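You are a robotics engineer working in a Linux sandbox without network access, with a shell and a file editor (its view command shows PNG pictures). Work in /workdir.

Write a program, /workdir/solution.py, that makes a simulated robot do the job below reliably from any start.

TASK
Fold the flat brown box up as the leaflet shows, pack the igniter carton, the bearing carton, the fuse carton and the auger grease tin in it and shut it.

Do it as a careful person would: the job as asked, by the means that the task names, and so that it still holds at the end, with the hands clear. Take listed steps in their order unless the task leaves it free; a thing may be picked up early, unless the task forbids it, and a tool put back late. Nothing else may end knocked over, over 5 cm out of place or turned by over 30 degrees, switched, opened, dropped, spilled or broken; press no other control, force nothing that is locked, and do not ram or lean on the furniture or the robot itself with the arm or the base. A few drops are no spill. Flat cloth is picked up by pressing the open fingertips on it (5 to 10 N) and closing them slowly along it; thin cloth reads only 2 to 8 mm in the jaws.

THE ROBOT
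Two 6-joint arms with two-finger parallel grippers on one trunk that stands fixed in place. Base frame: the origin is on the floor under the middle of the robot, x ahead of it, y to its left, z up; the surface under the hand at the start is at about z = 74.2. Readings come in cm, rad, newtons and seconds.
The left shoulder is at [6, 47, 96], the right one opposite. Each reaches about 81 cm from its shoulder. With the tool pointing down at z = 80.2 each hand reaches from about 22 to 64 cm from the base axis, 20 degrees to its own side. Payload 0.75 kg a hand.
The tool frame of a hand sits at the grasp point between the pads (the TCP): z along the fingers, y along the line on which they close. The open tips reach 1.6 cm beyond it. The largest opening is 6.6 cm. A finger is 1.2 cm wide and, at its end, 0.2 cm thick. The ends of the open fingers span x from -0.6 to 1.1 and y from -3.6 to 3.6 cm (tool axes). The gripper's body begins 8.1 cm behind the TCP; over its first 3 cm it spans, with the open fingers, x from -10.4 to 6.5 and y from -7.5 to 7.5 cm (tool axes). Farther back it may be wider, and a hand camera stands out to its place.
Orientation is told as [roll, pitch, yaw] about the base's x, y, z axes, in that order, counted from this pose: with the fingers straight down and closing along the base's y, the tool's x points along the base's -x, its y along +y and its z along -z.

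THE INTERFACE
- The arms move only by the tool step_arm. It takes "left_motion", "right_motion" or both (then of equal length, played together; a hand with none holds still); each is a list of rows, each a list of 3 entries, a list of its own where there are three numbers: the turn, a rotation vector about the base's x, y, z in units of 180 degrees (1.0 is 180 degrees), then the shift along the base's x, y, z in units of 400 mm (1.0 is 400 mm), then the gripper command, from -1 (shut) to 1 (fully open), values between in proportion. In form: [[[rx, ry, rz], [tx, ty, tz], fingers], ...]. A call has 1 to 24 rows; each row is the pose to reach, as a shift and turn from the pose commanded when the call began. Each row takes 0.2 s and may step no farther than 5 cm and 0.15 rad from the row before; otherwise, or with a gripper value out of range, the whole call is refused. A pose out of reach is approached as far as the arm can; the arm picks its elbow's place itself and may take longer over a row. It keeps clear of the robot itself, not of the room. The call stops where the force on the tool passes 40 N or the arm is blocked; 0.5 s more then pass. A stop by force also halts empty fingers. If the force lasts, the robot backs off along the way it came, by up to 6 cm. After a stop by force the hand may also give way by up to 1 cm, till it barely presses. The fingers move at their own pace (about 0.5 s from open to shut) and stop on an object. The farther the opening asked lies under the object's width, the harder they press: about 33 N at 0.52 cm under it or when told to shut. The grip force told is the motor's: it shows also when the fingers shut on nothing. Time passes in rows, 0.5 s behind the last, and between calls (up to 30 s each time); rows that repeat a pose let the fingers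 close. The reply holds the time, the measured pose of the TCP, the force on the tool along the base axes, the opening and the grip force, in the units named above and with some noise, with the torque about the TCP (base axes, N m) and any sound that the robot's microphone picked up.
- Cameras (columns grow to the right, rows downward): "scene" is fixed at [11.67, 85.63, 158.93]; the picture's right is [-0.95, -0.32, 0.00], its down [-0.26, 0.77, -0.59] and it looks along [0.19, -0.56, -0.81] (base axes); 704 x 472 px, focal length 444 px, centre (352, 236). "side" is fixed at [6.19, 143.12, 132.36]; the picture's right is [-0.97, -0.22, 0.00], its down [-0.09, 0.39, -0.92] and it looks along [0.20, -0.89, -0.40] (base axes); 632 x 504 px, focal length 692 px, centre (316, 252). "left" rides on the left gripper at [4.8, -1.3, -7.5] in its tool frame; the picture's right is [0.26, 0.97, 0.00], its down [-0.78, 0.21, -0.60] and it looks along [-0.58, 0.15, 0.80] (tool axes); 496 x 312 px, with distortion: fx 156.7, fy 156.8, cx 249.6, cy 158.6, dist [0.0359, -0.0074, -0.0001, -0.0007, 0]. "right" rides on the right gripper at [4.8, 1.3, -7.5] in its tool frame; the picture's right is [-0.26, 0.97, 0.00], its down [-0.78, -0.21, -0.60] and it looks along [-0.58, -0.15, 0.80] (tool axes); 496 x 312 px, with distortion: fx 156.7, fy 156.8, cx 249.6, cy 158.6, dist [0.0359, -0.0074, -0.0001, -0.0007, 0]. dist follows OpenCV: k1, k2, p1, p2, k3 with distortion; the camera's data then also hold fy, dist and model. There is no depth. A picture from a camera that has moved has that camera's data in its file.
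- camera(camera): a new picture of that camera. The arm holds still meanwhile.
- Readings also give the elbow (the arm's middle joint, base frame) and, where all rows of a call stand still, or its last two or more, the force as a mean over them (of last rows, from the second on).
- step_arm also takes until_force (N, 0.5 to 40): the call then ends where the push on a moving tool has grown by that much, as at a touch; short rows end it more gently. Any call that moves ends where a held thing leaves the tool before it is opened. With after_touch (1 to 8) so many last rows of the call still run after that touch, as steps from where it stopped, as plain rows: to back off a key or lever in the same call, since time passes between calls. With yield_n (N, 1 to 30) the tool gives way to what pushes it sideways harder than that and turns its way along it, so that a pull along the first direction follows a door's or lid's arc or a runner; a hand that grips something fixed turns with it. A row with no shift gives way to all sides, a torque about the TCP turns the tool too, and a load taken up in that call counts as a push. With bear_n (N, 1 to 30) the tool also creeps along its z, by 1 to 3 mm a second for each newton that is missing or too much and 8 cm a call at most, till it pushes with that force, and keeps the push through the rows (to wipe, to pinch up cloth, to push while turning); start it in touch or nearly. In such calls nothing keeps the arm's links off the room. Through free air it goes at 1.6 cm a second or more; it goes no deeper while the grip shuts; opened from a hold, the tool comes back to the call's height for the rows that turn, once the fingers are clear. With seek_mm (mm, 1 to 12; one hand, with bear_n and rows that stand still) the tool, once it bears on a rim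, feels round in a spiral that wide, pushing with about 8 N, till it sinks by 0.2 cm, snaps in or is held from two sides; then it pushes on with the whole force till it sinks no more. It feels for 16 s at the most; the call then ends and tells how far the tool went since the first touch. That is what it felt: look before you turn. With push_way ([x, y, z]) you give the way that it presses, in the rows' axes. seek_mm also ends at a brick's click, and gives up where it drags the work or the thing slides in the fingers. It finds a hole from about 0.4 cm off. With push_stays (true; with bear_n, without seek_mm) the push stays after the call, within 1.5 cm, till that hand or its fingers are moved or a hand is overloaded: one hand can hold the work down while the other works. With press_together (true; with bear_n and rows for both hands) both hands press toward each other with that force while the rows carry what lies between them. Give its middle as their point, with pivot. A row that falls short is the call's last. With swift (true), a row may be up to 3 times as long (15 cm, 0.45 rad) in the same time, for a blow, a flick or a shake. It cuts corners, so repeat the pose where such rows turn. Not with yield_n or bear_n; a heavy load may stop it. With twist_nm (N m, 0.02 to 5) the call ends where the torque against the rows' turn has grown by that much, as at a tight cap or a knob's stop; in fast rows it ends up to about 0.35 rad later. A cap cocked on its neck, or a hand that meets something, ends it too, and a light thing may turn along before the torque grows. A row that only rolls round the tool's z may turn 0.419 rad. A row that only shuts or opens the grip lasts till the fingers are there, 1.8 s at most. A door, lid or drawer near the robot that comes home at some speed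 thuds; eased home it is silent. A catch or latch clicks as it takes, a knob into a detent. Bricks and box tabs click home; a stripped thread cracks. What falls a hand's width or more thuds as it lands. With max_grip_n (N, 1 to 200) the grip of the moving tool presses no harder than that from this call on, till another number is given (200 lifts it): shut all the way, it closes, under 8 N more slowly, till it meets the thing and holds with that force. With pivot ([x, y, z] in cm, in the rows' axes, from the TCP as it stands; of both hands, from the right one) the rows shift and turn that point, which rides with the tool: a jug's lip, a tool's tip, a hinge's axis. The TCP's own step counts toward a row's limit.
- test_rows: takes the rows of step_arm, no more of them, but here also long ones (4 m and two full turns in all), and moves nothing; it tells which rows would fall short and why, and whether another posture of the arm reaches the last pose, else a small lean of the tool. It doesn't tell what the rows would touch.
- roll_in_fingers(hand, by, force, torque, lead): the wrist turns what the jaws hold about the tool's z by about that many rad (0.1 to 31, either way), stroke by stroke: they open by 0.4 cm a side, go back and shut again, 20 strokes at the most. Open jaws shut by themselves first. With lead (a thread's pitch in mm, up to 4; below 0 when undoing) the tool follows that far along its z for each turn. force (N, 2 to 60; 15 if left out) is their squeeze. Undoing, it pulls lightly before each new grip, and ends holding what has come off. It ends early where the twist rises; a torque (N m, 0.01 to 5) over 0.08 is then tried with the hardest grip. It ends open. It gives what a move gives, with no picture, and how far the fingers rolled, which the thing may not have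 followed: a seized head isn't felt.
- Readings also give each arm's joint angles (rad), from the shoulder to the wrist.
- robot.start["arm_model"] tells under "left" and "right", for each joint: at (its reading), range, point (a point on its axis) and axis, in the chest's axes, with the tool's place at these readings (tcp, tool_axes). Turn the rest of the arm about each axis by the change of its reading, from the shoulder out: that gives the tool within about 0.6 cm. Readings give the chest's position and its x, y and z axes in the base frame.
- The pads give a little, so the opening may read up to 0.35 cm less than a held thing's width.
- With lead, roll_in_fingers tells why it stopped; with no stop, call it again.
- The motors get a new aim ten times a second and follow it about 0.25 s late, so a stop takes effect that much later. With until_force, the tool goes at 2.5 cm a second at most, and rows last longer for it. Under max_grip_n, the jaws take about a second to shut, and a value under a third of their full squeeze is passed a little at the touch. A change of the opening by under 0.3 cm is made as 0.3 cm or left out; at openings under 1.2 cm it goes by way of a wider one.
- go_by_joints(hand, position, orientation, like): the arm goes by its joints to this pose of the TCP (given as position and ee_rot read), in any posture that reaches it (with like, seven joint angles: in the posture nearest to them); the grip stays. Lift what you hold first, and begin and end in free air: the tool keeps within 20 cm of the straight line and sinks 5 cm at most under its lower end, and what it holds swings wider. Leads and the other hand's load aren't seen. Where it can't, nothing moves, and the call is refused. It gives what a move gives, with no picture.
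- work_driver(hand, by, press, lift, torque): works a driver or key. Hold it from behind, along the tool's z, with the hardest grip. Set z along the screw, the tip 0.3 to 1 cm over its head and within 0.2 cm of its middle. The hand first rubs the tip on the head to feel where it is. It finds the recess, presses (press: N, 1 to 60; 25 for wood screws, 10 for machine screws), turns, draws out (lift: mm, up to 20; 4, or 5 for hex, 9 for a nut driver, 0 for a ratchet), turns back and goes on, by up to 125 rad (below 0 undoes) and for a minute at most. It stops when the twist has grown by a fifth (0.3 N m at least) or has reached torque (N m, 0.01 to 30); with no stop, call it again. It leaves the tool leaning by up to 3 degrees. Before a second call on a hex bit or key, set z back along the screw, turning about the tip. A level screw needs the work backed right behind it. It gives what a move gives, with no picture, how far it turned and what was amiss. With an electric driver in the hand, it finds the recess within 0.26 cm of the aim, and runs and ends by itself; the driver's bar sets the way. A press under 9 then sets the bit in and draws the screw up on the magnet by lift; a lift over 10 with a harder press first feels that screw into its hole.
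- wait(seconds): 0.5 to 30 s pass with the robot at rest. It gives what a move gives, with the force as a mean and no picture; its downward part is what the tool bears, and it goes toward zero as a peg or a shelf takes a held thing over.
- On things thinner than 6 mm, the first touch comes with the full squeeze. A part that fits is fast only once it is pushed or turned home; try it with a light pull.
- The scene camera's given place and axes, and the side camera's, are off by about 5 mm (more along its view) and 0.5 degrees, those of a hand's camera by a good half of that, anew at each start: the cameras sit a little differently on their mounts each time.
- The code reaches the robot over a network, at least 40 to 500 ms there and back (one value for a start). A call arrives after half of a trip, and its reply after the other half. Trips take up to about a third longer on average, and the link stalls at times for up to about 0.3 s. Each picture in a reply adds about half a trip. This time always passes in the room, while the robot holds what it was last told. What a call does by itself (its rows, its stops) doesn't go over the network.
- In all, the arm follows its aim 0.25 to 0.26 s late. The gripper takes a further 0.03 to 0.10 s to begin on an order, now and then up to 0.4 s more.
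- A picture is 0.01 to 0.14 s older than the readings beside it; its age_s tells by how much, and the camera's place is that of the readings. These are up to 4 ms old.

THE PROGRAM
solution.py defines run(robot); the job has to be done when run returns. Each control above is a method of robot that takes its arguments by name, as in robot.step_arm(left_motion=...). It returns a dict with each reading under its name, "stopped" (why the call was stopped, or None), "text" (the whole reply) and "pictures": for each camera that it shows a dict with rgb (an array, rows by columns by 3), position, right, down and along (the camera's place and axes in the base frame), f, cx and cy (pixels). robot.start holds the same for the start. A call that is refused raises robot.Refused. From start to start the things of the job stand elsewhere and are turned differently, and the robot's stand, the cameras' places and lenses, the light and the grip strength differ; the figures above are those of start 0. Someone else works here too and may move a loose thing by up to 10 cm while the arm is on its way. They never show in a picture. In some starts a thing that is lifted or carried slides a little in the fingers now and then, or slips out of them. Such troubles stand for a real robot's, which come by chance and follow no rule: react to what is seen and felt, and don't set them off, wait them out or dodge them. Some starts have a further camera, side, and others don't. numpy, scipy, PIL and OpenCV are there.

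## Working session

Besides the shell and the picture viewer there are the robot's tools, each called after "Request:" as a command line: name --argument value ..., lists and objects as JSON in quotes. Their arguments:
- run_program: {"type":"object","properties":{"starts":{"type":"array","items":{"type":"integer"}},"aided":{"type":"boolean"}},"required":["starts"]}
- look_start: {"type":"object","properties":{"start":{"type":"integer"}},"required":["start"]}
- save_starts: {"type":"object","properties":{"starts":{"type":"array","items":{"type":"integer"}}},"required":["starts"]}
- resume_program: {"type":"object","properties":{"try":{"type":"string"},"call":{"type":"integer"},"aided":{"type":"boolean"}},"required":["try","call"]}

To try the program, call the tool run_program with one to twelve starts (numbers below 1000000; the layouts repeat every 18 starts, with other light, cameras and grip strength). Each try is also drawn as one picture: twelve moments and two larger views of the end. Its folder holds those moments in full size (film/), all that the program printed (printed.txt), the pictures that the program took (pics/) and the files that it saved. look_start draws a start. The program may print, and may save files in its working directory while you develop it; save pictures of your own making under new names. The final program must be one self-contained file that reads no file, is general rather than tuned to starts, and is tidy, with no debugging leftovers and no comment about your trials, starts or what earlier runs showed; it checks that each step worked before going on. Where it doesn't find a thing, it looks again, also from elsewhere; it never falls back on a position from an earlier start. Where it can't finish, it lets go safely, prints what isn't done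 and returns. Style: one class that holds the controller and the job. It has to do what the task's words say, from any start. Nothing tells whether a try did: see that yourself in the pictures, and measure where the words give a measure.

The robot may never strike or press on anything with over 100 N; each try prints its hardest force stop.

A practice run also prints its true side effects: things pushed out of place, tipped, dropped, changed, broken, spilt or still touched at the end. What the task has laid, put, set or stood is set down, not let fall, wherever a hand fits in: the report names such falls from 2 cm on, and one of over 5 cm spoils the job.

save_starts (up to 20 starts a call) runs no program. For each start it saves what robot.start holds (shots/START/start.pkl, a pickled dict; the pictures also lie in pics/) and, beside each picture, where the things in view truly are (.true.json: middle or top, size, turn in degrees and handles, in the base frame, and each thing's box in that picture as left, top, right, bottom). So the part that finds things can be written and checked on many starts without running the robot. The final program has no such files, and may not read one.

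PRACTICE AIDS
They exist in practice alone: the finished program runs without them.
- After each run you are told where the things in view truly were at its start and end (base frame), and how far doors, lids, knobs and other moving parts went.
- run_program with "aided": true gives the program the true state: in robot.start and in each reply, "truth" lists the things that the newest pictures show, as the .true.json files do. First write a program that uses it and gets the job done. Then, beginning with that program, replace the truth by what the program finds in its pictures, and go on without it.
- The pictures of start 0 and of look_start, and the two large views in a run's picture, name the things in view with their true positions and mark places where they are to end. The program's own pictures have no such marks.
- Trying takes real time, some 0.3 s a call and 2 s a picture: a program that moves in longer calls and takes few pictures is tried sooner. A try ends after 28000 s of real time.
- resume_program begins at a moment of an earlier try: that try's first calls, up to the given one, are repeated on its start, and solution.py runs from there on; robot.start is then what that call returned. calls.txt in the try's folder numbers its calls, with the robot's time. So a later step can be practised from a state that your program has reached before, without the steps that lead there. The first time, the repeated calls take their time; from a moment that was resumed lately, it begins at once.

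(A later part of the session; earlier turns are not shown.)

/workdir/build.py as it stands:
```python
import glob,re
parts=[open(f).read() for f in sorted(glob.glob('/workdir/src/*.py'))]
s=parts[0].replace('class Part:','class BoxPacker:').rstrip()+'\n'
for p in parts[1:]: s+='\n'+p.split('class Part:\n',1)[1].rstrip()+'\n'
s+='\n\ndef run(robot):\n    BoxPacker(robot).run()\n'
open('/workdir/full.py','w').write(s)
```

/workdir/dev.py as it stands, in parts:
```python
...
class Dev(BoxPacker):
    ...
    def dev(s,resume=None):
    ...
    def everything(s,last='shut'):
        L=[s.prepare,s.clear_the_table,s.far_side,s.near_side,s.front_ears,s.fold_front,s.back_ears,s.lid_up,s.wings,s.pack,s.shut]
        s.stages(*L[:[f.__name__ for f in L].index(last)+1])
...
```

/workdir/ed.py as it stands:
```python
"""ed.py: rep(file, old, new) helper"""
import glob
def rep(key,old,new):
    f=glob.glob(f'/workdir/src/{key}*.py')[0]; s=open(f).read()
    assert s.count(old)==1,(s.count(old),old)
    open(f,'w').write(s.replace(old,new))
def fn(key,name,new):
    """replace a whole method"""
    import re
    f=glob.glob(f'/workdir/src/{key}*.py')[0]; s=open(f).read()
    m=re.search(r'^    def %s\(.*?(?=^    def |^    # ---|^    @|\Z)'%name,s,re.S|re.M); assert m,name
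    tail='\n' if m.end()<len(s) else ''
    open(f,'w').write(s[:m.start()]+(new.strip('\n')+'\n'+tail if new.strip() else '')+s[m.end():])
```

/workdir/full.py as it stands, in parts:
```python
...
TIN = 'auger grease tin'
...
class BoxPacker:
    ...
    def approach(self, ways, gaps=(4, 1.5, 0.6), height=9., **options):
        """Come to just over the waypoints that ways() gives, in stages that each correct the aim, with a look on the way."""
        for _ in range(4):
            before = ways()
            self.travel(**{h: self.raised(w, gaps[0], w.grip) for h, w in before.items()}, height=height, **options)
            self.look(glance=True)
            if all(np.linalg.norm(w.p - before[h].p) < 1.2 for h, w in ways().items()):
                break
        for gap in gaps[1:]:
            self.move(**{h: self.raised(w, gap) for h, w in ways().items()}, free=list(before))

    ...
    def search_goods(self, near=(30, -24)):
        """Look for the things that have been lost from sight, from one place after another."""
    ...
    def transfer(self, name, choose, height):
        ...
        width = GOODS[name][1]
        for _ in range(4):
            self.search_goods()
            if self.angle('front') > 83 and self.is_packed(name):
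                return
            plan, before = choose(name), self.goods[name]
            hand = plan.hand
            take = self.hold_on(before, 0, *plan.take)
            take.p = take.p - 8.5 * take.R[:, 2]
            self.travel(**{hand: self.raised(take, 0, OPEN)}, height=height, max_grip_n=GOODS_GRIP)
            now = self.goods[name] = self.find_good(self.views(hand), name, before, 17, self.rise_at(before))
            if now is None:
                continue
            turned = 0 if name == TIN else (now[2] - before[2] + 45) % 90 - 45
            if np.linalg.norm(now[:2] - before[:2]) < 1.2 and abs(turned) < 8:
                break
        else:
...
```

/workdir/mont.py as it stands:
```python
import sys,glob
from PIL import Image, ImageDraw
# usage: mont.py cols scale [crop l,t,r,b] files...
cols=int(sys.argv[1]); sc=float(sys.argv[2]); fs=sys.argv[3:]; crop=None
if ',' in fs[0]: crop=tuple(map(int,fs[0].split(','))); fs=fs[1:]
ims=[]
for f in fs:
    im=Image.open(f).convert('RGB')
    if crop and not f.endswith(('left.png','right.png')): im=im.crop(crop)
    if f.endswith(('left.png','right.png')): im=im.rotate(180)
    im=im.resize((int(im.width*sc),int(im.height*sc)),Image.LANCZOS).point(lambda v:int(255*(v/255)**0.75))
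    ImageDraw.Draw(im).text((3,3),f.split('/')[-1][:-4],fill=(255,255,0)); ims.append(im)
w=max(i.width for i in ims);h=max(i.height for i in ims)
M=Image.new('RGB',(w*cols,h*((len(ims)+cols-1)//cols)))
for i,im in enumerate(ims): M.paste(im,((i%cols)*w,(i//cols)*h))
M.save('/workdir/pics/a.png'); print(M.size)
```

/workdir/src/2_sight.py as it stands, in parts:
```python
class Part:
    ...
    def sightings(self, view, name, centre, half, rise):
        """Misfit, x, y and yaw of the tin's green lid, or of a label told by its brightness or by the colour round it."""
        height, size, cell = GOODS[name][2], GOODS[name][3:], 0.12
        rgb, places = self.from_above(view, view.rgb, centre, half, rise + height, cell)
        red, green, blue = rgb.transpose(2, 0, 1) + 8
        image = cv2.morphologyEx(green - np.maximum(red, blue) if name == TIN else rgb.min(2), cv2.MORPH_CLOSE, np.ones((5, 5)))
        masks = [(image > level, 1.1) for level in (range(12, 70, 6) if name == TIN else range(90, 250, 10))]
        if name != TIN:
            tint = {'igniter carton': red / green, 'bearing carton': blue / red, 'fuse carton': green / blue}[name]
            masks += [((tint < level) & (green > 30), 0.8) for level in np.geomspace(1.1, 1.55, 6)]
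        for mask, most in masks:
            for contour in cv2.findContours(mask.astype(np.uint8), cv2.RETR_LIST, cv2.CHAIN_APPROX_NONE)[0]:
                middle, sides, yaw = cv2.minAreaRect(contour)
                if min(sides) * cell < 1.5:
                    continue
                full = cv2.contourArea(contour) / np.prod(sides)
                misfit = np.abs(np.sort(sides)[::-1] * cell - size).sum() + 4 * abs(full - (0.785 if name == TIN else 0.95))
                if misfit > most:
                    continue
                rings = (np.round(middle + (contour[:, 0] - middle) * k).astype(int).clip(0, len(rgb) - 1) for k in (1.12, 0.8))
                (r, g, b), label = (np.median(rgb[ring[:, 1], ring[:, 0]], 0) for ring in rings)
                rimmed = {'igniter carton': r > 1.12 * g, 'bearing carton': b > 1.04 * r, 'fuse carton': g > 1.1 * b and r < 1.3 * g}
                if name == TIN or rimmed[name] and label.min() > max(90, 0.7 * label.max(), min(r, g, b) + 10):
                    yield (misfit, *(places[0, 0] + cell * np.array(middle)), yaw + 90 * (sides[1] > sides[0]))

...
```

View /workdir/pics/a.png

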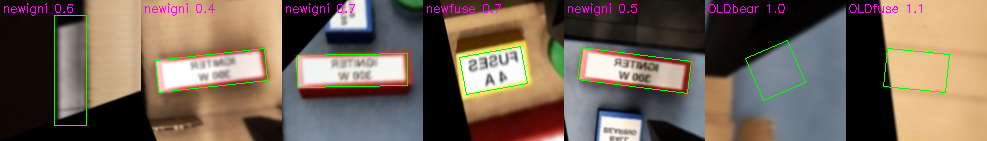

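```bash
cd /workdir && cat > e1.py <<'EOF'
from ed import *
rep('2',"if name == TIN or rimmed[name] and label.min()","if name == TIN or rimmed[name] and max(r, g, b) > 55 and label.min()")
rep('3',"""        for _ in range(4):
            self.search_goods()
            if self.angle""","""        for back in (8.5, 8.5, 12, 6.5, 10):
            self.search_goods()
            if self.angle""")
rep('3',"take.p = take.p - 8.5 * take.R[:, 2]","take.p = take.p - back * take.R[:, 2]")
EOF
python3 e1.py && python3 build.py; awk '$2>815' runs/072_start1/calls.txt | tr '\n' ';' | sed 's/ s step_arm/S/g; s/ s camera/C/g'; echo; ls runs/072_start1/pics | grep png | tail -32 | tr '\n' ' '
```

```text
602 816.0S;603 816.1C;604 819.8S;605 819.9C;606 821.2S;607 822.4S;608 824.6S;609 827.8S;610 827.9C;611 828.1C;612 828.2C;613 829.7S;614 831.1S;615 832.5S;616 833.9S;617 835.3S;618 835.4C;619 837.8S;620 837.9C;621 843.6S;622 843.7C;623 843.8C;624 844.0C;625 845.2S;626 846.2S;627 847.2S;628 852.6S;629 854.6S;630 856.0S;631 856.1C;632 856.3C;633 856.5C;634 856.6C;635 860.2S;636 862.0S;637 864.3S;638 865.7S;639 868.3S;640 870.4S;641 873.1S;642 874.5S;643 875.9S;644 877.3S;645 879.1S;646 880.9S;647 885.3S;648 885.4C;649 885.6C;650 885.7C;651 885.9C;652 891.5S;653 891.6C;654 891.8C;655 891.9C;656 893.3S;657 894.3S;658 895.3S;659 897.1S;660 899.2S;661 900.8S;662 900.9C;663 901.0C;664 901.2C;665 901.3C;666 905.2S;667 907.0S;668 909.2S;669 910.9S;670 913.5S;671 915.5S;672 918.1S;673 919.1S;674 920.5S;675 921.9S;676 923.7S;677 925.5S;678 929.9S;679 930.0C;680 930.1C;681 930.3C;682 930.5C;
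626_scene.png 627_left.png 628_right.png 634_right.png 636_right.png 641_scene.png 642_left.png 643_right.png 649_right.png 651_right.png 653_scene.png 654_left.png 655_right.png 662_scene.png 663_right.png 664_left.png 665_side.png 679_scene.png 680_right.png 681_left.png 682_side.png 684_scene.png 685_left.png 686_right.png 693_scene.png 694_right.png 695_left.png 696_side.png 710_scene.png 711_right.png 712_left.png 713_side.png 
```

```bash
cd /workdir && P=runs/072_start1/pics; python3 mont.py 4 0.6 100,40,596,352 $P/662_scene.png $P/663_right.png $P/664_left.png $P/665_side.png $P/679_scene.png $P/680_right.png $P/681_left.png $P/682_side.png $P/710_scene.png $P/711_right.png $P/712_left.png $P/713_side.png;  ls runs/072_start1/pics | grep png | tail -60 | head -28 | tr '\n' ' '
```

```text
(1188, 561)
556_right.png 557_left.png 558_side.png 560_scene.png 561_left.png 562_right.png 570_scene.png 571_right.png 572_left.png 573_side.png 575_scene.png 576_left.png 577_right.png 584_scene.png 585_right.png 586_left.png 587_side.png 589_right.png 594_scene.png 595_left.png 596_right.png 602_right.png 605_right.png 611_scene.png 612_left.png 613_right.png 619_right.png 621_right.png 
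```

View /workdir/pics/a.png

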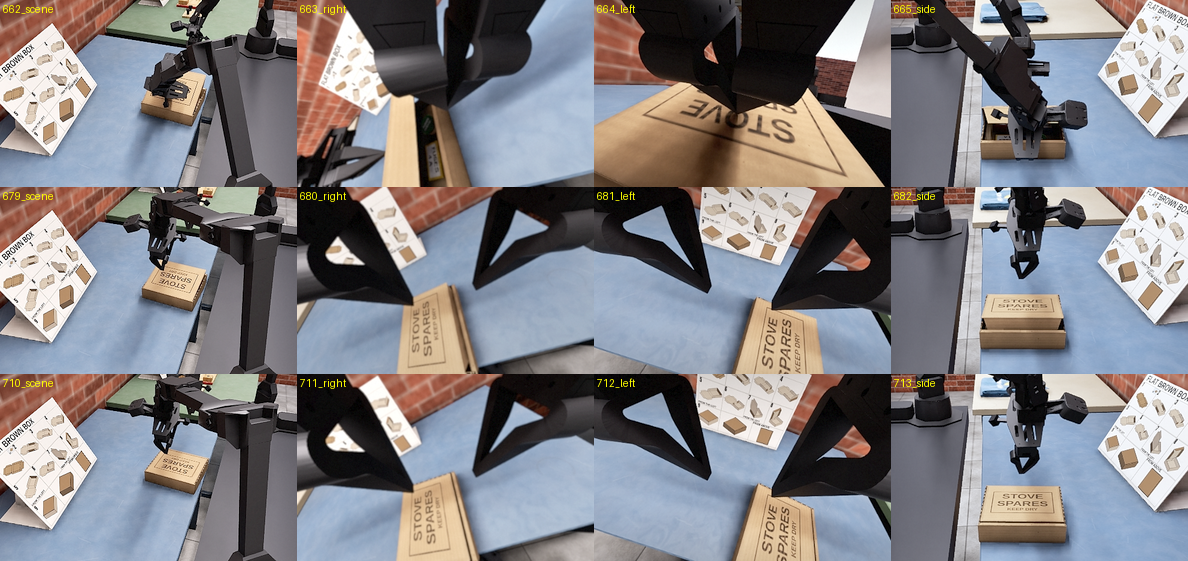

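```bash
cd /workdir && cat > shim.py <<'EOF'
import sys; sys.path.insert(0,'/workdir')
from dev import *
def run(robot):
    Dev(robot).dev('auto').everything()
EOF
cp shim.py solution.py; python3 dry.py 6 | tail -3 | cut -c1-150
```

```text
  > beari [ 35. -23.   0.] -> [5.9 3.7 0. ] right (0, 12, 0)
== pack calls 365 pics 226 clock 702 r j2<52 j3>59 j5>26 j4<18 j6<65
== shut calls 383 pics 237 clock 747 l j2<34 j3>89 j5>30 j4<79 j6<140 r j2<27 j3>64 j5>25 j4<93 j6<53
```

Request:
run_program --starts '[1,2,5,6,8,10,11,12]' --aided true

```text
start 1: the program ran to its end; ended at 883 s after 634 calls; force stops 0; side effects: none; picture: runs/073_start1/film.png
truly, at the start (base frame, cm): flat brown box middle [43.3, 11.5, 74.3], turned 9.0 degrees; igniter carton middle [39.8, -28.2, 75.3], turned 156.0 degrees; flat brown box inside top [43.2, 11.7, 74.5], turned 9.0 degrees; bearing carton middle [59.5, -22.8, 75.2], turned 119.0 degrees; fuse carton middle [44.1, -19.2, 75.2], turned -176.0 degrees; auger grease tin middle [36.7, -40.7, 75.3], turned -98.0 degrees; flat brown box left side middle [30.8, 9.5, 74.3], turned to 0.0 degrees (shut 90.0, open 0.0); flat brown box left front ear middle [32.8, -2.1, 74.3], turned to -0.0 degrees (shut 90.0, open 0.0); flat brown box left back ear middle [28.9, 20.9, 74.3], turned to 0.0 degrees (shut 90.0, open 0.0); flat brown box front wall middle [45.2, 0.1, 74.3], turned to -0.0 degrees (shut 90.0, open 0.0); flat brown box inner wall middle [46.1, -5.4, 74.3], turned to 0.0 degrees (shut 90.0, open 0.0); flat brown box wall top middle [45.6, -2.7, 74.3], turned to -0.0 degrees (shut 90.0, open 0.0); flat brown box back wall middle [41.3, 23.0, 74.3], turned to -0.0 degrees (shut 90.0, open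 0.0); flat brown box left lid wing middle [28.0, 32.4, 74.3], turned to 0.0 degrees (shut 90.0, open 0.0); flat brown box right side middle [55.7, 13.6, 74.3], turned to 0.0 degrees (shut 90.0, open 0.0); flat brown box lid middle [39.5, 34.0, 74.3], turned to 0.0 degrees (shut 90.0, open 0.0)
truly, at the end (base frame, cm): flat brown box inside top [33.8, -6.0, 74.5], turned -3.0 degrees; flat brown box wall top middle [33.4, -15.0, 79.3], turned to 86.0 degrees (shut 90.0, open 0.0); flat brown box front wall middle [33.4, -15.3, 76.8], turned to 89.4 degrees (shut 90.0, open 0.0); flat brown box inner wall middle [33.4, -14.6, 76.9], turned to 93.2 degrees (shut 90.0, open 0.0); flat brown box lid flap middle [33.5, -14.1, 76.6], turned to 85.1 degrees (shut 90.0, open 0.0); flat brown box lid middle [33.9, -5.4, 78.9], turned to 94.6 degrees (shut 90.0, open 0.0); flat brown box back wall middle [34.2, 3.1, 76.8], turned to 87.6 degrees (shut 90.0, open 0.0); flat brown box left side middle [23.7, -5.7, 76.8], turned to 90.8 degrees (shut 90.0, open 0.0); flat brown box right side middle [44.0, -6.6, 76.8], turned to 90.1 degrees (shut 90.0, open 0.0); box leaflet middle [76.7, 14.2, 87.5], turned -83.0 degrees
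truly, parts that move: flat brown box left side turns from 90 (shut) to 0 (open) degrees: 0 at the start, 0 to 150.8 on the way, 90.8 at the end; flat brown box left front ear turns from 90 (shut) to 0 (open) degrees: -0 at the start, -44.6 to 157 on the way, 89.6 at the end; flat brown box left back ear turns from 90 (shut) to 0 (open) degrees: 0 at the start, -44.5 to 163.6 on the way, 90 at the end; flat brown box front wall turns from 90 (shut) to 0 (open) degrees: -0 at the start, -0.1 to 90.5 on the way, 89.4 at the end; flat brown box inner wall turns from 90 (shut) to 0 (open) degrees: 0 at the start, 0 to 109.5 on the way, 93.2 at the end; flat brown box wall top turns from 90 (shut) to 0 (open) degrees: -0 at the start, -0 to 97.5 on the way, 86 at the end; flat brown box back wall turns from 90 (shut) to 0 (open) degrees: -0 at the start, -1.2 to 90.5 on the way, 87.6 at the end; flat brown box left lid wing turns from 90 (shut) to 0 (open) degrees: 0 at the start, 0 to 172 on the way, 94.1 at the end

start 2: the program ran to its end; ended at 1008 s after 642 calls; force stops 0; side effects: none; picture: runs/073_start2/film.png
truly, at the start (base frame, cm): flat brown box middle [34.2, 27.7, 74.3], turned 4.0 degrees; igniter carton middle [37.6, -15.4, 75.3], turned 122.0 degrees; flat brown box inside top [34.2, 27.9, 74.5], turned 4.0 degrees; bearing carton middle [24.6, -11.0, 75.2], turned -21.0 degrees; fuse carton middle [25.6, 0.9, 75.2], turned 69.0 degrees; auger grease tin middle [44.5, 2.8, 75.3], turned 21.0 degrees; flat brown box inner wall middle [35.3, 10.6, 74.3], turned to 0.0 degrees (shut 90.0, open 0.0); flat brown box wall top middle [35.1, 13.3, 74.3], turned to -0.0 degrees (shut 90.0, open 0.0); flat brown box back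 wall middle [33.5, 39.3, 74.3], turned to -0.0 degrees (shut 90.0, open 0.0); flat brown box left side middle [21.6, 26.9, 74.3], turned to 0.0 degrees (shut 90.0, open 0.0); flat brown box front wall middle [34.9, 16.1, 74.3], turned to -0.0 degrees (shut 90.0, open 0.0); flat brown box right side middle [46.8, 28.5, 74.3], turned to 0.0 degrees (shut 90.0, open 0.0); flat brown box left back ear middle [20.9, 38.5, 74.3], turned to 0.0 degrees (shut 90.0, open 0.0); flat brown box right back ear middle [46.1, 40.0, 74.3], turned to 0.0 degrees (shut 90.0, open 0.0); flat brown box left front ear middle [22.4, 15.2, 74.3], turned to -0.0 degrees (shut 90.0, open 0.0); flat brown box right front ear middle [47.5, 16.7, 74.3], turned to -0.0 degrees (shut 90.0, open 0.0)
truly, at the end (base frame, cm): flat brown box middle [33.5, -4.7, 74.3], turned -3.0 degrees; flat brown box inside top [33.5, -4.5, 74.5], turned -3.0 degrees; flat brown box wall top middle [33.0, -13.5, 79.3], turned to 86.2 degrees (shut 90.0, open 0.0); flat brown box front wall middle [33.0, -13.9, 76.8], turned to 89.4 degrees (shut 90.0, open 0.0); flat brown box inner wall middle [33.0, -13.2, 76.9], turned to 92.9 degrees (shut 90.0, open 0.0); flat brown box lid flap middle [33.0, -12.7, 76.6], turned to 85.1 degrees (shut 90.0, open 0.0); flat brown box back wall middle [34.0, 4.5, 76.8], turned to 87.6 degrees (shut 90.0, open 0.0); flat brown box lid middle [33.5, -4.0, 78.9], turned to 94.6 degrees (shut 90.0, open 0.0); flat brown box left side middle [23.3, -4.2, 76.8], turned to 90.1 degrees (shut 90.0, open 0.0); flat brown box right lid wing middle [43.0, -4.8, 77.0], turned to 94.8 degrees (shut 90.0, open 0.0); flat brown box right side middle [43.6, -5.2, 76.8], turned to 90.3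 degrees (shut 90.0, open 0.0); box leaflet middle [60.0, 43.4, 87.5], turned -87.0 degrees
truly, parts that move: flat brown box inner wall turns from 90 (shut) to 0 (open) degrees: 0 at the start, 0 to 101.9 on the way, 92.9 at the end; flat brown box wall top turns from 90 (shut) to 0 (open) degrees: -0 at the start, -0 to 97.4 on the way, 86.2 at the end; flat brown box back wall turns from 90 (shut) to 0 (open) degrees: -0 at the start, -0.8 to 90.5 on the way, 87.6 at the end; flat brown box left side turns from 90 (shut) to 0 (open) degrees: 0 at the start, 0 to 142.8 on the way, 90.1 at the end; flat brown box front wall turns from 90 (shut) to 0 (open) degrees: -0 at the start, -0.1 to 89.9 on the way, 89.4 at the end; flat brown box right side turns from 90 (shut) to 0 (open) degrees: 0 at the start, 0 to 146.1 on the way, 90.3 at the end; flat brown box left back ear turns from 90 (shut) to 0 (open) degrees: 0 at the start, -18.9 to 164.1 on the way, 89.4 at the end; flat brown box right back ear turns from 90 (shut) to 0 (open) degrees: 0 at the start, -27.9 to 165.1 on the way, 89.5 at the end

start 5: the program ran to its end; ended at 1152 s after 710 calls; force stops 0; side effects: none; picture: runs/073_start5/film.png
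truly, at the start (base frame, cm): flat brown box middle [47.6, 28.1, 74.3], turned 20.0 degrees; igniter carton middle [39.0, -0.2, 75.3], turned 118.0 degrees; flat brown box inside top [47.6, 28.2, 74.5], turned 20.0 degrees; bearing carton middle [51.8, -13.1, 75.2], turned 29.0 degrees; fuse carton middle [27.9, -6.9, 75.2], turned 99.0 degrees; auger grease tin middle [50.7, -1.7, 75.3], turned -59.0 degrees; flat brown box left side middle [35.8, 23.8, 74.3], turned to 0.0 degrees (shut 90.0, open 0.0); flat brown box left front ear middle [39.8, 12.7, 74.3], turned to -0.0 degrees (shut 90.0, open 0.0); flat brown box left back ear middle [31.9, 34.7, 74.3], turned to 0.0 degrees (shut 90.0, open 0.0); flat brown box front wall middle [51.6, 17.1, 74.3], turned to -0.0 degrees (shut 90.0, open 0.0); flat brown box back wall middle [43.7, 39.0, 74.3], turned to -0.0 degrees (shut 90.0, open 0.0); flat brown box wall top middle [52.5, 14.5, 74.3], turned to -0.0 degrees (shut 90.0, open 0.0); flat brown box inner wall middle [53.5, 11.9, 74.3], turned to 0.0 degrees (shut 90.0, open 0.0); flat brown box left lid wing middle [28.9, 45.8, 74.3], turned to 0.0 degrees (shut 90.0, open 0.0); flat brown box right side middle [59.5, 32.3, 74.3], turned to 0.0 degrees (shut 90.0, open 0.0); flat brown box lid middle [39.9, 49.4, 74.3], turned to 0.0 degrees (shut 90.0, open 0.0)
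truly, at the end (base frame, cm): flat brown box inside top [34.6, -5.6, 74.5], turned -3.0 degrees; flat brown box wall top middle [34.1, -14.7, 79.3], turned to 80.1 degrees (shut 90.0, open 0.0); flat brown box inner wall middle [34.2, -14.3, 77.0], turned to 98.9 degrees (shut 90.0, open 0.0); flat brown box front wall middle [34.1, -15.0, 76.8], turned to 89.5 degrees (shut 90.0, open 0.0); flat brown box lid flap middle [34.2, -13.8, 76.6], turned to 85.1 degrees (shut 90.0, open 0.0); flat brown box lid middle [34.6, -5.1, 78.9], turned to 94.6 degrees (shut 90.0, open 0.0); flat brown box back wall middle [35.0, 3.4, 76.8], turned to 87.6 degrees (shut 90.0, open 0.0); flat brown box left side middle [24.5, -5.3, 76.8], turned to 90.9 degrees (shut 90.0, open 0.0); flat brown box right side middle [44.7, -6.3, 76.8], turned to 90.1 degrees (shut 90.0, open 0.0)
truly, parts that move: flat brown box left side turns from 90 (shut) to 0 (open) degrees: 0 at the start, 0 to 146.4 on the way, 90.9 at the end; flat brown box left front ear turns from 90 (shut) to 0 (open) degrees: -0 at the start, -27.1 to 157 on the way, 89.6 at the end; flat brown box left back ear turns from 90 (shut) to 0 (open) degrees: 0 at the start, -27.1 to 163.5 on the way, 90 at the end; flat brown box front wall turns from 90 (shut) to 0 (open) degrees: -0 at the start, -0.2 to 90 on the way, 89.5 at the end; flat brown box back wall turns from 90 (shut) to 0 (open) degrees: -0 at the start, -0.4 to 90.5 on the way, 87.6 at the end; flat brown box wall top turns from 90 (shut) to 0 (open) degrees: -0 at the start, -0 to 97.7 on the way, 80.1 at the end; flat brown box inner wall turns from 90 (shut) to 0 (open) degrees: 0 at the start, 0 to 110.1 on the way, 98.9 at the end; flat brown box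 left lid wing turns from 90 (shut) to 0 (open) degrees: 0 at the start, 0 to 172 on the way, 95.4 at the end

start 6: the program ran to its end; ended at 951 s after 684 calls; force stops 1, the hardest at 48 N; side effects: none; picture: runs/073_start6/film.png
truly, at the start (base frame, cm): flat brown box middle [38.7, 18.2, 74.3], turned -11.0 degrees; igniter carton middle [28.8, -9.0, 75.3], turned -131.0 degrees; flat brown box inside top [38.7, 18.4, 74.5], turned -11.0 degrees; bearing carton middle [54.3, -9.2, 75.2], turned 97.0 degrees; fuse carton middle [47.2, -16.6, 75.2], turned 105.0 degrees; auger grease tin middle [45.0, -8.5, 75.3], turned 15.0 degrees; flat brown box inner wall middle [35.5, 1.3, 74.3], turned to 0.0 degrees (shut 90.0, open 0.0); flat brown box wall top middle [36.0, 4.0, 74.3], turned to -0.0 degrees (shut 90.0, open 0.0); flat brown box front wall middle [36.6, 6.8, 74.3], turned to -0.0 degrees (shut 90.0, open 0.0); flat brown box left front ear middle [24.1, 9.0, 74.3], turned to -0.0 degrees (shut 90.0, open 0.0); flat brown box left side middle [26.3, 20.5, 74.3], turned to 0.0 degrees (shut 90.0, open 0.0); flat brown box right front ear middle [48.9, 4.3, 74.3], turned to -0.0 degrees (shut 90.0, open 0.0); flat brown box left back ear middle [28.4, 31.9, 74.3], turned to 0.0 degrees (shut 90.0, open 0.0); flat brown box back wall middle [40.8, 29.6, 74.3], turned to -0.0 degrees (shut 90.0, open 0.0); flat brown box right side middle [51.1, 15.9, 74.3], turned to 0.0 degrees (shut 90.0, open 0.0); flat brown box right back ear middle [53.2, 27.3, 74.3], turned to 0.0 degrees (shut 90.0, open 0.0)
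truly, at the end (base frame, cm): flat brown box inside top [34.3, -6.3, 74.5], turned -3.0 degrees; flat brown box wall top middle [33.8, -15.3, 79.3], turned to 87.2 degrees (shut 90.0, open 0.0); flat brown box front wall middle [33.8, -15.6, 76.8], turned to 89.4 degrees (shut 90.0, open 0.0); flat brown box inner wall middle [33.8, -14.9, 76.9], turned to 92.0 degrees (shut 90.0, open 0.0); flat brown box lid flap middle [33.9, -14.5, 76.6], turned to 85.1 degrees (shut 90.0, open 0.0); flat brown box lid middle [34.3, -5.8, 78.9], turned to 94.6 degrees (shut 90.0, open 0.0); flat brown box back wall middle [34.7, 2.8, 76.8], turned to 87.6 degrees (shut 90.0, open 0.0); flat brown box left side middle [24.1, -6.0, 76.8], turned to 90.4 degrees (shut 90.0, open 0.0); flat brown box right side middle [44.4, -7.0, 76.8], turned to 89.9 degrees (shut 90.0, open 0.0); box leaflet middle [69.4, 24.2, 87.5], turned -100.0 degrees
truly, parts that move: flat brown box inner wall turns from 90 (shut) to 0 (open) degrees: 0 at the start, 0 to 110.2 on the way, 92 at the end; flat brown box wall top turns from 90 (shut) to 0 (open) degrees: -0 at the start, -0.1 to 97.4 on the way, 87.2 at the end; flat brown box front wall turns from 90 (shut) to 0 (open) degrees: -0 at the start, -0 to 90.5 on the way, 89.4 at the end; flat brown box left front ear turns from 90 (shut) to 0 (open) degrees: -0 at the start, -30.3 to 158.7 on the way, 89.6 at the end; flat brown box left side turns from 90 (shut) to 0 (open) degrees: 0 at the start, 0 to 147 on the way, 90.4 at the end; flat brown box right front ear turns from 90 (shut) to 0 (open) degrees: -0 at the start, -26 to 158.3 on the way, 89.6 at the end; flat brown box left back ear turns from 90 (shut) to 0 (open) degrees: 0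 at the start, -30.2 to 165.8 on the way, 90 at the end; flat brown box back wall turns from 90 (shut) to 0 (open) degrees: -0 at the start, -0.8 to 90.5 on the way, 87.6 at the end

start 8: the program ran to its end; ended at 1078 s after 708 calls; force stops 0; side effects: none; picture: runs/073_start8/film.png
truly, at the start (base frame, cm): flat brown box middle [28.5, 28.2, 74.3], turned 4.0 degrees; igniter carton middle [29.8, -0.2, 75.3], turned 6.0 degrees; flat brown box inside top [28.5, 28.4, 74.5], turned 4.0 degrees; bearing carton middle [24.4, -9.7, 75.2], turned -98.0 degrees; fuse carton middle [40.3, -20.4, 75.2], turned -111.0 degrees; auger grease tin middle [44.3, 0.4, 75.3], turned 168.0 degrees; flat brown box inner wall middle [29.8, 11.1, 74.3], turned to 0.0 degrees (shut 90.0, open 0.0); flat brown box wall top middle [29.6, 13.8, 74.3], turned to -0.0 degrees (shut 90.0, open 0.0); flat brown box front wall middle [29.4, 16.6, 74.3], turned to -0.0 degrees (shut 90.0, open 0.0); flat brown box left front ear middle [16.8, 15.5, 74.3], turned to -0.0 degrees (shut 90.0, open 0.0); flat brown box right front ear middle [42.0, 17.5, 74.3], turned to -0.0 degrees (shut 90.0, open 0.0); flat brown box right side middle [41.1, 29.2, 74.3], turned to 0.0 degrees (shut 90.0, open 0.0); flat brown box right back ear middle [40.2, 40.7, 74.3], turned to 0.0 degrees (shut 90.0, open 0.0); box leaflet middle [64.6, 27.3, 87.5], turned -103.0 degrees; flat brown box back wall middle [27.6, 39.8, 74.3], turned to -0.0 degrees (shut 90.0, open 0.0); flat brown box left side middle [15.9, 27.2, 74.3], turned to 0.0 degrees (shut 90.0, open 0.0)
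truly, at the end (base frame, cm): flat brown box inside top [34.3, -6.4, 74.5], turned -3.0 degrees; flat brown box wall top middle [33.8, -15.4, 79.3], turned to 83.1 degrees (shut 90.0, open 0.0); flat brown box inner wall middle [33.8, -15.0, 76.9], turned to 96.0 degrees (shut 90.0, open 0.0); flat brown box front wall middle [33.8, -15.7, 76.8], turned to 89.5 degrees (shut 90.0, open 0.0); flat brown box lid flap middle [33.9, -14.5, 76.6], turned to 85.1 degrees (shut 90.0, open 0.0); flat brown box lid middle [34.4, -5.8, 78.9], turned to 94.6 degrees (shut 90.0, open 0.0); flat brown box back wall middle [34.9, 2.7, 76.8], turned to 87.6 degrees (shut 90.0, open 0.0); flat brown box right lid wing middle [43.9, -6.6, 77.0], turned to 95.4 degrees (shut 90.0, open 0.0); flat brown box left side middle [24.3, -5.9, 76.8], turned to 91.2 degrees (shut 90.0, open 0.0); flat brown box right side middle [44.5, -7.1, 76.8], turned to 90.0 degrees (shut 90.0, open 0.0); box leaflet middle [64.8, 27.2, 87.5], turned -103.0 degrees
truly, parts that move: flat brown box inner wall turns from 90 (shut) to 0 (open) degrees: 0 at the start, 0 to 110 on the way, 96 at the end; flat brown box wall top turns from 90 (shut) to 0 (open) degrees: -0 at the start, -0 to 98.2 on the way, 83.1 at the end; flat brown box front wall turns from 90 (shut) to 0 (open) degrees: -0 at the start, -0.2 to 90.6 on the way, 89.5 at the end; flat brown box left front ear turns from 90 (shut) to 0 (open) degrees: -0 at the start, -39.7 to 157.3 on the way, 89.6 at the end; flat brown box right front ear turns from 90 (shut) to 0 (open) degrees: -0 at the start, -19.2 to 156.8 on the way, 89.6 at the end; flat brown box right side turns from 90 (shut) to 0 (open) degrees: 0 at the start, 0 to 143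 on the way, 90 at the end; flat brown box right back ear turns from 90 (shut) to 0 (open) degrees: 0 at the start, -19.1 to 162.7 on the way, 90 at the end; flat brown box back wall turns from 90 (shut) to 0 (open) degrees: -0 at the start, -0.6 to 90.5 on the way, 87.6 at the end

start 10: the program ran to its end; ended at 1295 s after 690 calls; force stops 1, the hardest at 40 N; side effects: none; picture: runs/073_start10/film.png
truly, at the start (base frame, cm): flat brown box middle [38.1, 10.4, 74.3], turned 0.0 degrees; igniter carton middle [33.0, -20.9, 75.3], turned 33.0 degrees; flat brown box inside top [38.1, 10.6, 74.5], turned 0.0 degrees; bearing carton middle [33.4, -35.6, 75.2], turned -99.0 degrees; fuse carton middle [44.6, -30.0, 75.2], turned -36.0 degrees; auger grease tin middle [56.9, -8.2, 75.3], turned -125.0 degrees; flat brown box inner wall middle [38.2, -6.7, 74.3], turned to 0.0 degrees (shut 90.0, open 0.0); flat brown box left front ear middle [25.6, -1.4, 74.3], turned to -0.0 degrees (shut 90.0, open 0.0); flat brown box left side middle [25.5, 10.3, 74.3], turned to 0.0 degrees (shut 90.0, open 0.0); flat brown box wall top middle [38.2, -4.0, 74.3], turned to -0.0 degrees (shut 90.0, open 0.0); flat brown box front wall middle [38.2, -1.2, 74.3], turned to -0.0 degrees (shut 90.0, open 0.0); flat brown box right front ear middle [50.8, -1.3, 74.3], turned to -0.0 degrees (shut 90.0, open 0.0); flat brown box left back ear middle [25.5, 21.9, 74.3], turned to 0.0 degrees (shut 90.0, open 0.0); flat brown box back wall middle [38.0, 22.0, 74.3], turned to -0.0 degrees (shut 90.0, open 0.0); flat brown box right side middle [50.7, 10.5, 74.3], turned to 0.0 degrees (shut 90.0, open 0.0); flat brown box right back ear middle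 [50.6, 22.1, 74.3], turned to 0.0 degrees (shut 90.0, open 0.0)
truly, at the end (base frame, cm): flat brown box inside top [33.4, -6.3, 74.5], turned -5.0 degrees; flat brown box wall top middle [32.6, -15.3, 79.3], turned to 86.9 degrees (shut 90.0, open 0.0); flat brown box front wall middle [32.6, -15.6, 76.8], turned to 89.4 degrees (shut 90.0, open 0.0); flat brown box inner wall middle [32.6, -14.9, 76.9], turned to 92.2 degrees (shut 90.0, open 0.0); flat brown box lid flap middle [32.7, -14.5, 76.6], turned to 85.1 degrees (shut 90.0, open 0.0); flat brown box lid middle [33.5, -5.8, 78.9], turned to 94.6 degrees (shut 90.0, open 0.0); flat brown box back wall middle [34.3, 2.8, 76.8], turned to 87.6 degrees (shut 90.0, open 0.0); flat brown box right side middle [43.5, -7.4, 76.8], turned to 90.2 degrees (shut 90.0, open 0.0); flat brown box left lid wing middle [24.0, -5.1, 77.0], turned to 94.4 degrees (shut 90.0, open 0.0); flat brown box left side middle [23.4, -5.5, 76.8], turned to 90.7 degrees (shut 90.0, open 0.0); box leaflet middle [65.6, 20.1, 87.5], turned -85.0 degrees
truly, parts that move: flat brown box inner wall turns from 90 (shut) to 0 (open) degrees: 0 at the start, 0 to 109.5 on the way, 92.2 at the end; flat brown box left front ear turns from 90 (shut) to 0 (open) degrees: -0 at the start, -77.1 to 156.9 on the way, 89.6 at the end; flat brown box left side turns from 90 (shut) to 0 (open) degrees: 0 at the start, 0 to 160.5 on the way, 90.7 at the end; flat brown box wall top turns from 90 (shut) to 0 (open) degrees: -0 at the start, -0 to 97.6 on the way, 86.9 at the end; flat brown box front wall turns from 90 (shut) to 0 (open) degrees: -0 at the start, -0 to 90.3 on the way, 89.4 at the end; flat brown box right front ear turns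 from 90 (shut) to 0 (open) degrees: -0 at the start, -25.3 to 158.7 on the way, 89.6 at the end; flat brown box left back ear turns from 90 (shut) to 0 (open) degrees: 0 at the start, -77.1 to 162.6 on the way, 90 at the end; flat brown box back wall turns from 90 (shut) to 0 (open) degrees: -0 at the start, -0.6 to 90.5 on the way, 87.6 at the end

start 11: the program ran to its end; ended at 1264 s after 742 calls; force stops 0; side effects: none; picture: runs/073_start11/film.png
truly, at the start (base frame, cm): flat brown box middle [34.3, 12.0, 74.3], turned 9.0 degrees; igniter carton middle [41.0, -10.7, 75.3], turned 24.0 degrees; flat brown box inside top [34.2, 12.2, 74.5], turned 9.0 degrees; bearing carton middle [46.8, -24.1, 75.2], turned 48.0 degrees; fuse carton middle [57.3, -8.2, 75.2], turned 66.0 degrees; auger grease tin middle [32.9, -19.4, 75.3], turned -171.0 degrees; flat brown box inner wall middle [36.9, -4.9, 74.3], turned to 0.0 degrees (shut 90.0, open 0.0); flat brown box wall top middle [36.5, -2.2, 74.3], turned to -0.0 degrees (shut 90.0, open 0.0); flat brown box front wall middle [36.1, 0.6, 74.3], turned to -0.0 degrees (shut 90.0, open 0.0); flat brown box left front ear middle [23.6, -1.5, 74.3], turned to -0.0 degrees (shut 90.0, open 0.0); flat brown box left side middle [21.8, 10.1, 74.3], turned to 0.0 degrees (shut 90.0, open 0.0); flat brown box back wall middle [32.4, 23.5, 74.3], turned to -0.0 degrees (shut 90.0, open 0.0); flat brown box right side middle [46.7, 14.0, 74.3], turned to 0.0 degrees (shut 90.0, open 0.0); flat brown box right front ear middle [48.5, 2.4, 74.3], turned to -0.0 degrees (shut 90.0, open 0.0); flat brown box left back ear middle [20.0, 21.5, 74.3], turned to 0.0 degrees (shut 90.0, open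 0.0); flat brown box right back ear middle [44.9, 25.4, 74.3], turned to 0.0 degrees (shut 90.0, open 0.0)
truly, at the end (base frame, cm): flat brown box middle [33.9, -5.9, 74.3], turned -3.0 degrees; flat brown box inside top [33.9, -5.7, 74.5], turned -3.0 degrees; flat brown box wall top middle [33.5, -14.7, 79.3], turned to 86.3 degrees (shut 90.0, open 0.0); flat brown box front wall middle [33.5, -15.0, 76.8], turned to 89.4 degrees (shut 90.0, open 0.0); flat brown box inner wall middle [33.5, -14.3, 76.9], turned to 92.9 degrees (shut 90.0, open 0.0); flat brown box lid flap middle [33.5, -13.9, 76.6], turned to 85.2 degrees (shut 90.0, open 0.0); flat brown box back wall middle [34.4, 3.4, 76.8], turned to 87.6 degrees (shut 90.0, open 0.0); flat brown box lid middle [33.9, -5.2, 78.9], turned to 94.6 degrees (shut 90.0, open 0.0); flat brown box left lid wing middle [24.4, -5.0, 77.0], turned to 96.2 degrees (shut 90.0, open 0.0); flat brown box left side middle [23.8, -5.4, 76.8], turned to 90.2 degrees (shut 90.0, open 0.0); flat brown box right lid wing middle [43.5, -5.9, 77.0], turned to 92.1 degrees (shut 90.0, open 0.0); flat brown box right side middle [44.1, -6.4, 76.8], turned to 89.6 degrees (shut 90.0, open 0.0); box leaflet middle [69.3, 26.0, 87.5], turned -97.0 degrees
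truly, parts that move: flat brown box inner wall turns from 90 (shut) to 0 (open) degrees: 0 at the start, 0 to 109.9 on the way, 92.9 at the end; flat brown box wall top turns from 90 (shut) to 0 (open) degrees: -0 at the start, -0 to 97.5 on the way, 86.3 at the end; flat brown box front wall turns from 90 (shut) to 0 (open) degrees: -0 at the start, -1.7 to 90.5 on the way, 89.4 at the end; flat brown box left front ear turns from 90 (shut) to 0 (open) degrees: -0 at the start, -75 to 157.5 on the way, 89.6 at the end; flat brown box left side turns from 90 (shut) to 0 (open) degrees: 0 at the start, 0 to 160.2 on the way, 90.2 at the end; flat brown box back wall turns from 90 (shut) to 0 (open) degrees: -0 at the start, -0.6 to 90.5 on the way, 87.6 at the end; flat brown box right side turns from 90 (shut) to 0 (open) degrees: 0 at the start, 0 to 145.2 on the way, 89.6 at the end; flat brown box right front ear turns from 90 (shut) to 0 (open) degrees: -0 at the start, -23.8 to 157.6 on the way, 89.6 at the end

start 12: the program ran to its end; ended at 1301 s after 837 calls; force stops 0; side effects: none; picture: runs/073_start12/film.png
truly, at the start (base frame, cm): flat brown box middle [40.1, 10.2, 74.3], turned 23.0 degrees; igniter carton middle [37.2, -23.3, 75.3], turned -79.0 degrees; flat brown box inside top [40.0, 10.4, 74.5], turned 23.0 degrees; bearing carton middle [52.7, -25.2, 75.2], turned -90.0 degrees; fuse carton middle [48.3, -16.1, 75.2], turned 92.0 degrees; auger grease tin middle [49.2, -38.7, 75.3], turned -178.0 degrees; flat brown box left side middle [28.5, 5.3, 74.3], turned to 0.0 degrees (shut 90.0, open 0.0); flat brown box left front ear middle [33.1, -5.5, 74.3], turned to -0.0 degrees (shut 90.0, open 0.0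); flat brown box left back ear middle [23.9, 15.9, 74.3], turned to 0.0 degrees (shut 90.0, open 0.0); flat brown box inner wall middle [46.8, -5.5, 74.3], turned to -0.0 degrees (shut 90.0, open 0.0); flat brown box front wall middle [44.6, -0.5, 74.3], turned to -0.0 degrees (shut 90.0, open 0.0); flat brown box back wall middle [35.5, 20.9, 74.3], turned to -0.0 degrees (shut 90.0, open 0.0); flat brown box wall top middle [45.7, -3.0, 74.3], turned to -0.0 degrees (shut 90.0, open 0.0); flat brown box left lid wing middle [20.3, 26.9, 74.3], turned to 0.0 degrees (shut 90.0, open 0.0); flat brown box right side middle [51.7, 15.2, 74.3], turned to 0.0 degrees (shut 90.0, open 0.0); flat brown box lid middle [31.1, 31.1, 74.3], turned to -0.0 degrees (shut 90.0, open 0.0)
truly, at the end (base frame, cm): flat brown box middle [34.2, -5.5, 74.3], turned -4.0 degrees; flat brown box inside top [34.2, -5.3, 74.5], turned -4.0 degrees; flat brown box wall top middle [33.5, -14.3, 79.3], turned to 87.2 degrees (shut 90.0, open 0.0); flat brown box front wall middle [33.5, -14.6, 76.8], turned to 89.4 degrees (shut 90.0, open 0.0); flat brown box inner wall middle [33.5, -13.9, 76.9], turned to 92.0 degrees (shut 90.0, open 0.0); flat brown box lid flap middle [33.6, -13.5, 76.6], turned to 85.1 degrees (shut 90.0, open 0.0); flat brown box back wall middle [34.9, 3.8, 76.8], turned to 87.6 degrees (shut 90.0, open 0.0); flat brown box lid middle [34.2, -4.8, 78.9], turned to 94.6 degrees (shut 90.0, open 0.0); flat brown box left lid wing middle [24.8, -4.3, 77.0], turned to 96.8 degrees (shut 90.0, open 0.0); flat brown box left side middle [24.1, -4.7, 76.8], turned to 90.8 degrees (shut 90.0, open 0.0); flat brown box right side middle [44.3, -6.2, 76.8], turned to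 90.1 degrees (shut 90.0, open 0.0); box leaflet middle [73.3, 3.8, 87.5], turned -88.0 degrees
truly, parts that move: flat brown box left side turns from 90 (shut) to 0 (open) degrees: 0 at the start, 0 to 160.2 on the way, 90.8 at the end; flat brown box left front ear turns from 90 (shut) to 0 (open) degrees: -0 at the start, -76 to 159.5 on the way, 89.6 at the end; flat brown box left back ear turns from 90 (shut) to 0 (open) degrees: 0 at the start, -75.9 to 164.1 on the way, 89.5 at the end; flat brown box inner wall turns from 90 (shut) to 0 (open) degrees: -0 at the start, -0 to 108.6 on the way, 92 at the end; flat brown box front wall turns from 90 (shut) to 0 (open) degrees: -0 at the start, -0.1 to 90.5 on the way, 89.4 at the end; flat brown box back wall turns from 90 (shut) to 0 (open) degrees: -0 at the start, -0.6 to 90.5 on the way, 87.6 at the end; flat brown box wall top turns from 90 (shut) to 0 (open) degrees: -0 at the start, -0 to 97.5 on the way, 87.2 at the end; flat brown box left lid wing turns from 90 (shut) to 0 (open) degrees: 0 at the start, 0 to 172 on the way, 96.8 at the end
```

```bash
cd /workdir; for d in runs/073_*; do echo $d; grep "TROUBLE\|FAILED\|BAD\|>>" $d/log.txt | grep -v "held thing\|click" | sed 's/ (the readings[^[]*//' | cut -c1-260; done
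```

```text
runs/073_start1
runs/073_start10
   >> 172 stopped in row 2 (right hand): the force on the tool passed its limit at 40 N
TROUBLE 172 stopped in row 2 (right hand): the force on the tool passed its limit at 40 N (the reading ['step:1085', 'break_side:1022', 'let_go:1001', 'move:272', 'play:65'] x=39.7 y=4.7 yaw=-1.86 fS=82.2 fFE=-9.9 fBE=-9.9 nS=16.1
   >> 198 right hand out of reach, approached as far as the arm can: row 1 (row 1: the arm would meet the robot's body; short by 1.3 cm and 0.035 rad)
TROUBLE 198 a hand fell short of its aim ['step:1085', 'break_side:1017', 'shut:995', 'bear:364', 'move:272', 'play:65'] x=39.3 y=4.7 yaw=-1.07 fS=82.1 fFE=-9.9 fBE=-9.9 nS=13.7
   >> 224 right hand out of reach, approached as far as the arm can: row 1 (row 1: the arm would meet the robot's body; short by 0.7 cm and 0.017 rad)
runs/073_start11
TROUBLE 131 the far side slipped from the fingers ['step:1085', 'break_side:1019'] x=32.5 y=7.3 yaw=2.93 fS=35.3
#463 approach BAD 37.5 2.2 10.8 e[-0.5  0.3 -0.2] q=0.66
#474 approach BAD 37.6 2.0 10.9 e[-0.4  0.1 -0.1] q=0.49
#478 approach BAD 37.6 2.0 10.9 e[-0.4  0.1 -0.1] q=0.64
#482 approach BAD 37.6 2.0 10.9 e[-0.4  0.1 -0.1] q=0.63
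TROUBLE 482 the box does not look as it should ['step:1368', 'bend_wing:1299', 'approach:346'] x=38 y=1.9 yaw=11 FW=89.5 WT=80.2 IW=98.9 BW=36.3 L=9.4 LF=1.4 fS=89.6 fFE=89.6 fBE=87.5 nS=90.3 nFE=89.6 nBE=90.8
#519 approach BAD 37.4 1.1 11.3 e[-0.3  0.1  0.3] q=0.67
#599 approach BAD 34.8 1.7 -13.5 e[-0.4  0.   0.2] q=0.69
runs/073_start12
#511 approach BAD 37.6 1.3 11.7 e[-0.4 -0.5  0.7] q=0.62
#555 approach BAD 37.5 2.0 13.3 e[-0.5 -0.2  1.2] q=0.61
TROUBLE 704 the igniter carton cannot be got hold of ['<lambda>:909'] x=34.3 y=-4.2 yaw=-4.29 FW=89.5 WT=80.5 IW=98.5 BW=27.4 L=8 LF=58.8 fS=90.1 fFE=89.6 fBE=87.8 fW=96.9 nS=90.8 nFE=89.6 nBE=87.9 nW=97.1
#808 approach BAD 33.8 -4.3 -3.4 e[-0.5 -0.1  0.6] q=0.59
runs/073_start2
runs/073_start5
runs/073_start6
#441 approach BAD 37.6 1.5 11.4 e[0.3 0.2 0.7] q=0.67
   >> 646 stopped in row 4 (right hand): the force on the tool passed its limit at 48 N
TROUBLE 646 stopped in row 4 (right hand): the force on the tool passed its limit at 48 N (the reading ['shut_lid:1422', 'move:272', 'play:65'] x=34.6 y=-4.9 yaw=-3.72 FW=89.4 WT=87.2 IW=92 BW=86.6 L=83.5 LF=91.2 fS=89.9 fFE=89.6 fBE=90 fW=95 nS=90.4 nFE=89.6 
runs/073_start8
TROUBLE 155 the far side slipped from the fingers ['step:1085', 'break_side:1019'] x=31.3 y=7.5 fS=29.9
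```

```bash
cd /workdir && for d in runs/073_*; do echo $d $(grep "^#" $d/log.txt | awk '{print $2}' | sort | uniq -c | awk '{printf "%s:%s ",$2,$1}'); done; grep -h "sweep_side\|break_side" runs/073_start{10,11,12}/log.txt | cut -c1-150
```

```text
runs/073_start1 bend_ear:4 bend_flap:1 bend_wing:2 break_side:2 calibrate:1 carry:6 close_front:1 drag:3 lift_front:1 press_wing:2 raise_lid:1 shut_lid:2 sweep_side:2
runs/073_start10 bend_ear:4 bend_flap:1 bend_wing:2 break_side:2 calibrate:1 carry:7 close_front:1 drag:1 lift_front:1 press_wing:2 raise_lid:1 recover:2 shut_lid:2 sweep_side:2
runs/073_start11 approach:6 bend_ear:4 bend_flap:2 bend_wing:2 break_side:3 calibrate:1 carry:6 close_front:1 drag:1 lift_front:1 press_wing:2 raise_lid:1 recover:2 shut_lid:2 sweep_side:2
runs/073_start12 approach:7 bend_ear:4 bend_flap:1 bend_wing:2 break_side:3 calibrate:1 carry:7 close_front:1 drag:5 lift_front:1 press_wing:3 raise_lid:1 recover:2 shut_lid:2 sweep_side:2
runs/073_start2 approach:1 bend_ear:4 bend_flap:1 bend_wing:2 break_side:2 calibrate:1 carry:6 close_front:1 drag:1 lift_front:1 press_wing:2 raise_lid:1 shut_lid:2 sweep_side:2
runs/073_start5 bend_ear:4 bend_flap:1 bend_wing:2 break_side:3 calibrate:1 carry:6 close_front:1 drag:3 lift_front:1 press_wing:3 raise_lid:1 shut_lid:2 sweep_side:2
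runs/073_start6 approach:1 bend_ear:4 bend_flap:1 bend_wing:2 break_side:2 calibrate:1 carry:6 close_front:1 drag:1 lift_front:1 press_wing:2 raise_lid:1 recover:2 shut_lid:3 sweep_side:2
runs/073_start8 bend_ear:4 bend_flap:1 bend_wing:2 break_side:3 calibrate:1 carry:6 close_front:1 drag:2 lift_front:1 press_wing:2 raise_lid:1 recover:1 shut_lid:2 sweep_side:2
#111 break_side 33.0 7.5 0.3 e[0.  0.1 0.3] q=0.99 fS=22
#136 sweep_side 32.8 7.6 -0.1 e[-0.   0.1 -0.1] q=0.99 fS=83 fFE=-11 fBE=-8
TROUBLE 172 stopped in row 2 (right hand): the force on the tool passed its limit at 40 N (the reading ['step:1085', 'break_side:1022', 'let_go:1001',
TROUBLE 198 a hand fell short of its aim ['step:1085', 'break_side:1017', 'shut:995', 'bear:364', 'move:272', 'play:65'] x=39.3 y=4.7 yaw=-1.07 fS=82.
#239 break_side 38.9 4.7 -1.9 e[-0.   0.2  0.3] q=1.00 nS=35
#261 sweep_side 38.9 4.9 -1.7 e[0.  0.2 0.2] q=0.99 nS=94 nFE=-43 nBE=-40(-42)
#112 break_side 32.4 7.5 2.5 e[-0.4  0.1  0.4] q=0.99 fS=11
TROUBLE 131 the far side slipped from the fingers ['step:1085', 'break_side:1019'] x=32.5 y=7.3 yaw=2.93 fS=35.3
#172 break_side 32.0 7.3 2.0 e[-0.4  0.   0.2] q=0.99 fS=33
#197 sweep_side 31.6 7.5 1.4 e[-0.5  0.   0.3] q=0.97 fS=84 fFE=-10 fBE=-8
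#243 break_side 39.7 4.8 0.4 e[-0.4  0.1  0.4] q=0.98 nS=25
#265 sweep_side 39.7 5.1 0.9 e[-0.5  0.   0.1] q=0.99 nS=92 nFE=-38 nBE=-36
#164 break_side 32.9 6.8 4.0 e[-0.6 -0.2  0.8] q=0.97 fS=9
#196 break_side 32.9 6.3 5.4 e[-0.6 -0.3  0.6] q=0.96 fS=28
#221 sweep_side 32.2 6.5 2.7 e[-0.6 -0.3  0.8] q=0.94 fS=85
#267 break_side 39.5 4.7 -0.1 e[-0.6 -0.2  0.9] q=0.99 nS=26
#289 sweep_side 39.4 5.1 0.4 e[-0.6 -0.2  0.7] q=0.99 nS=92 nFE=-40 nBE=-39
```

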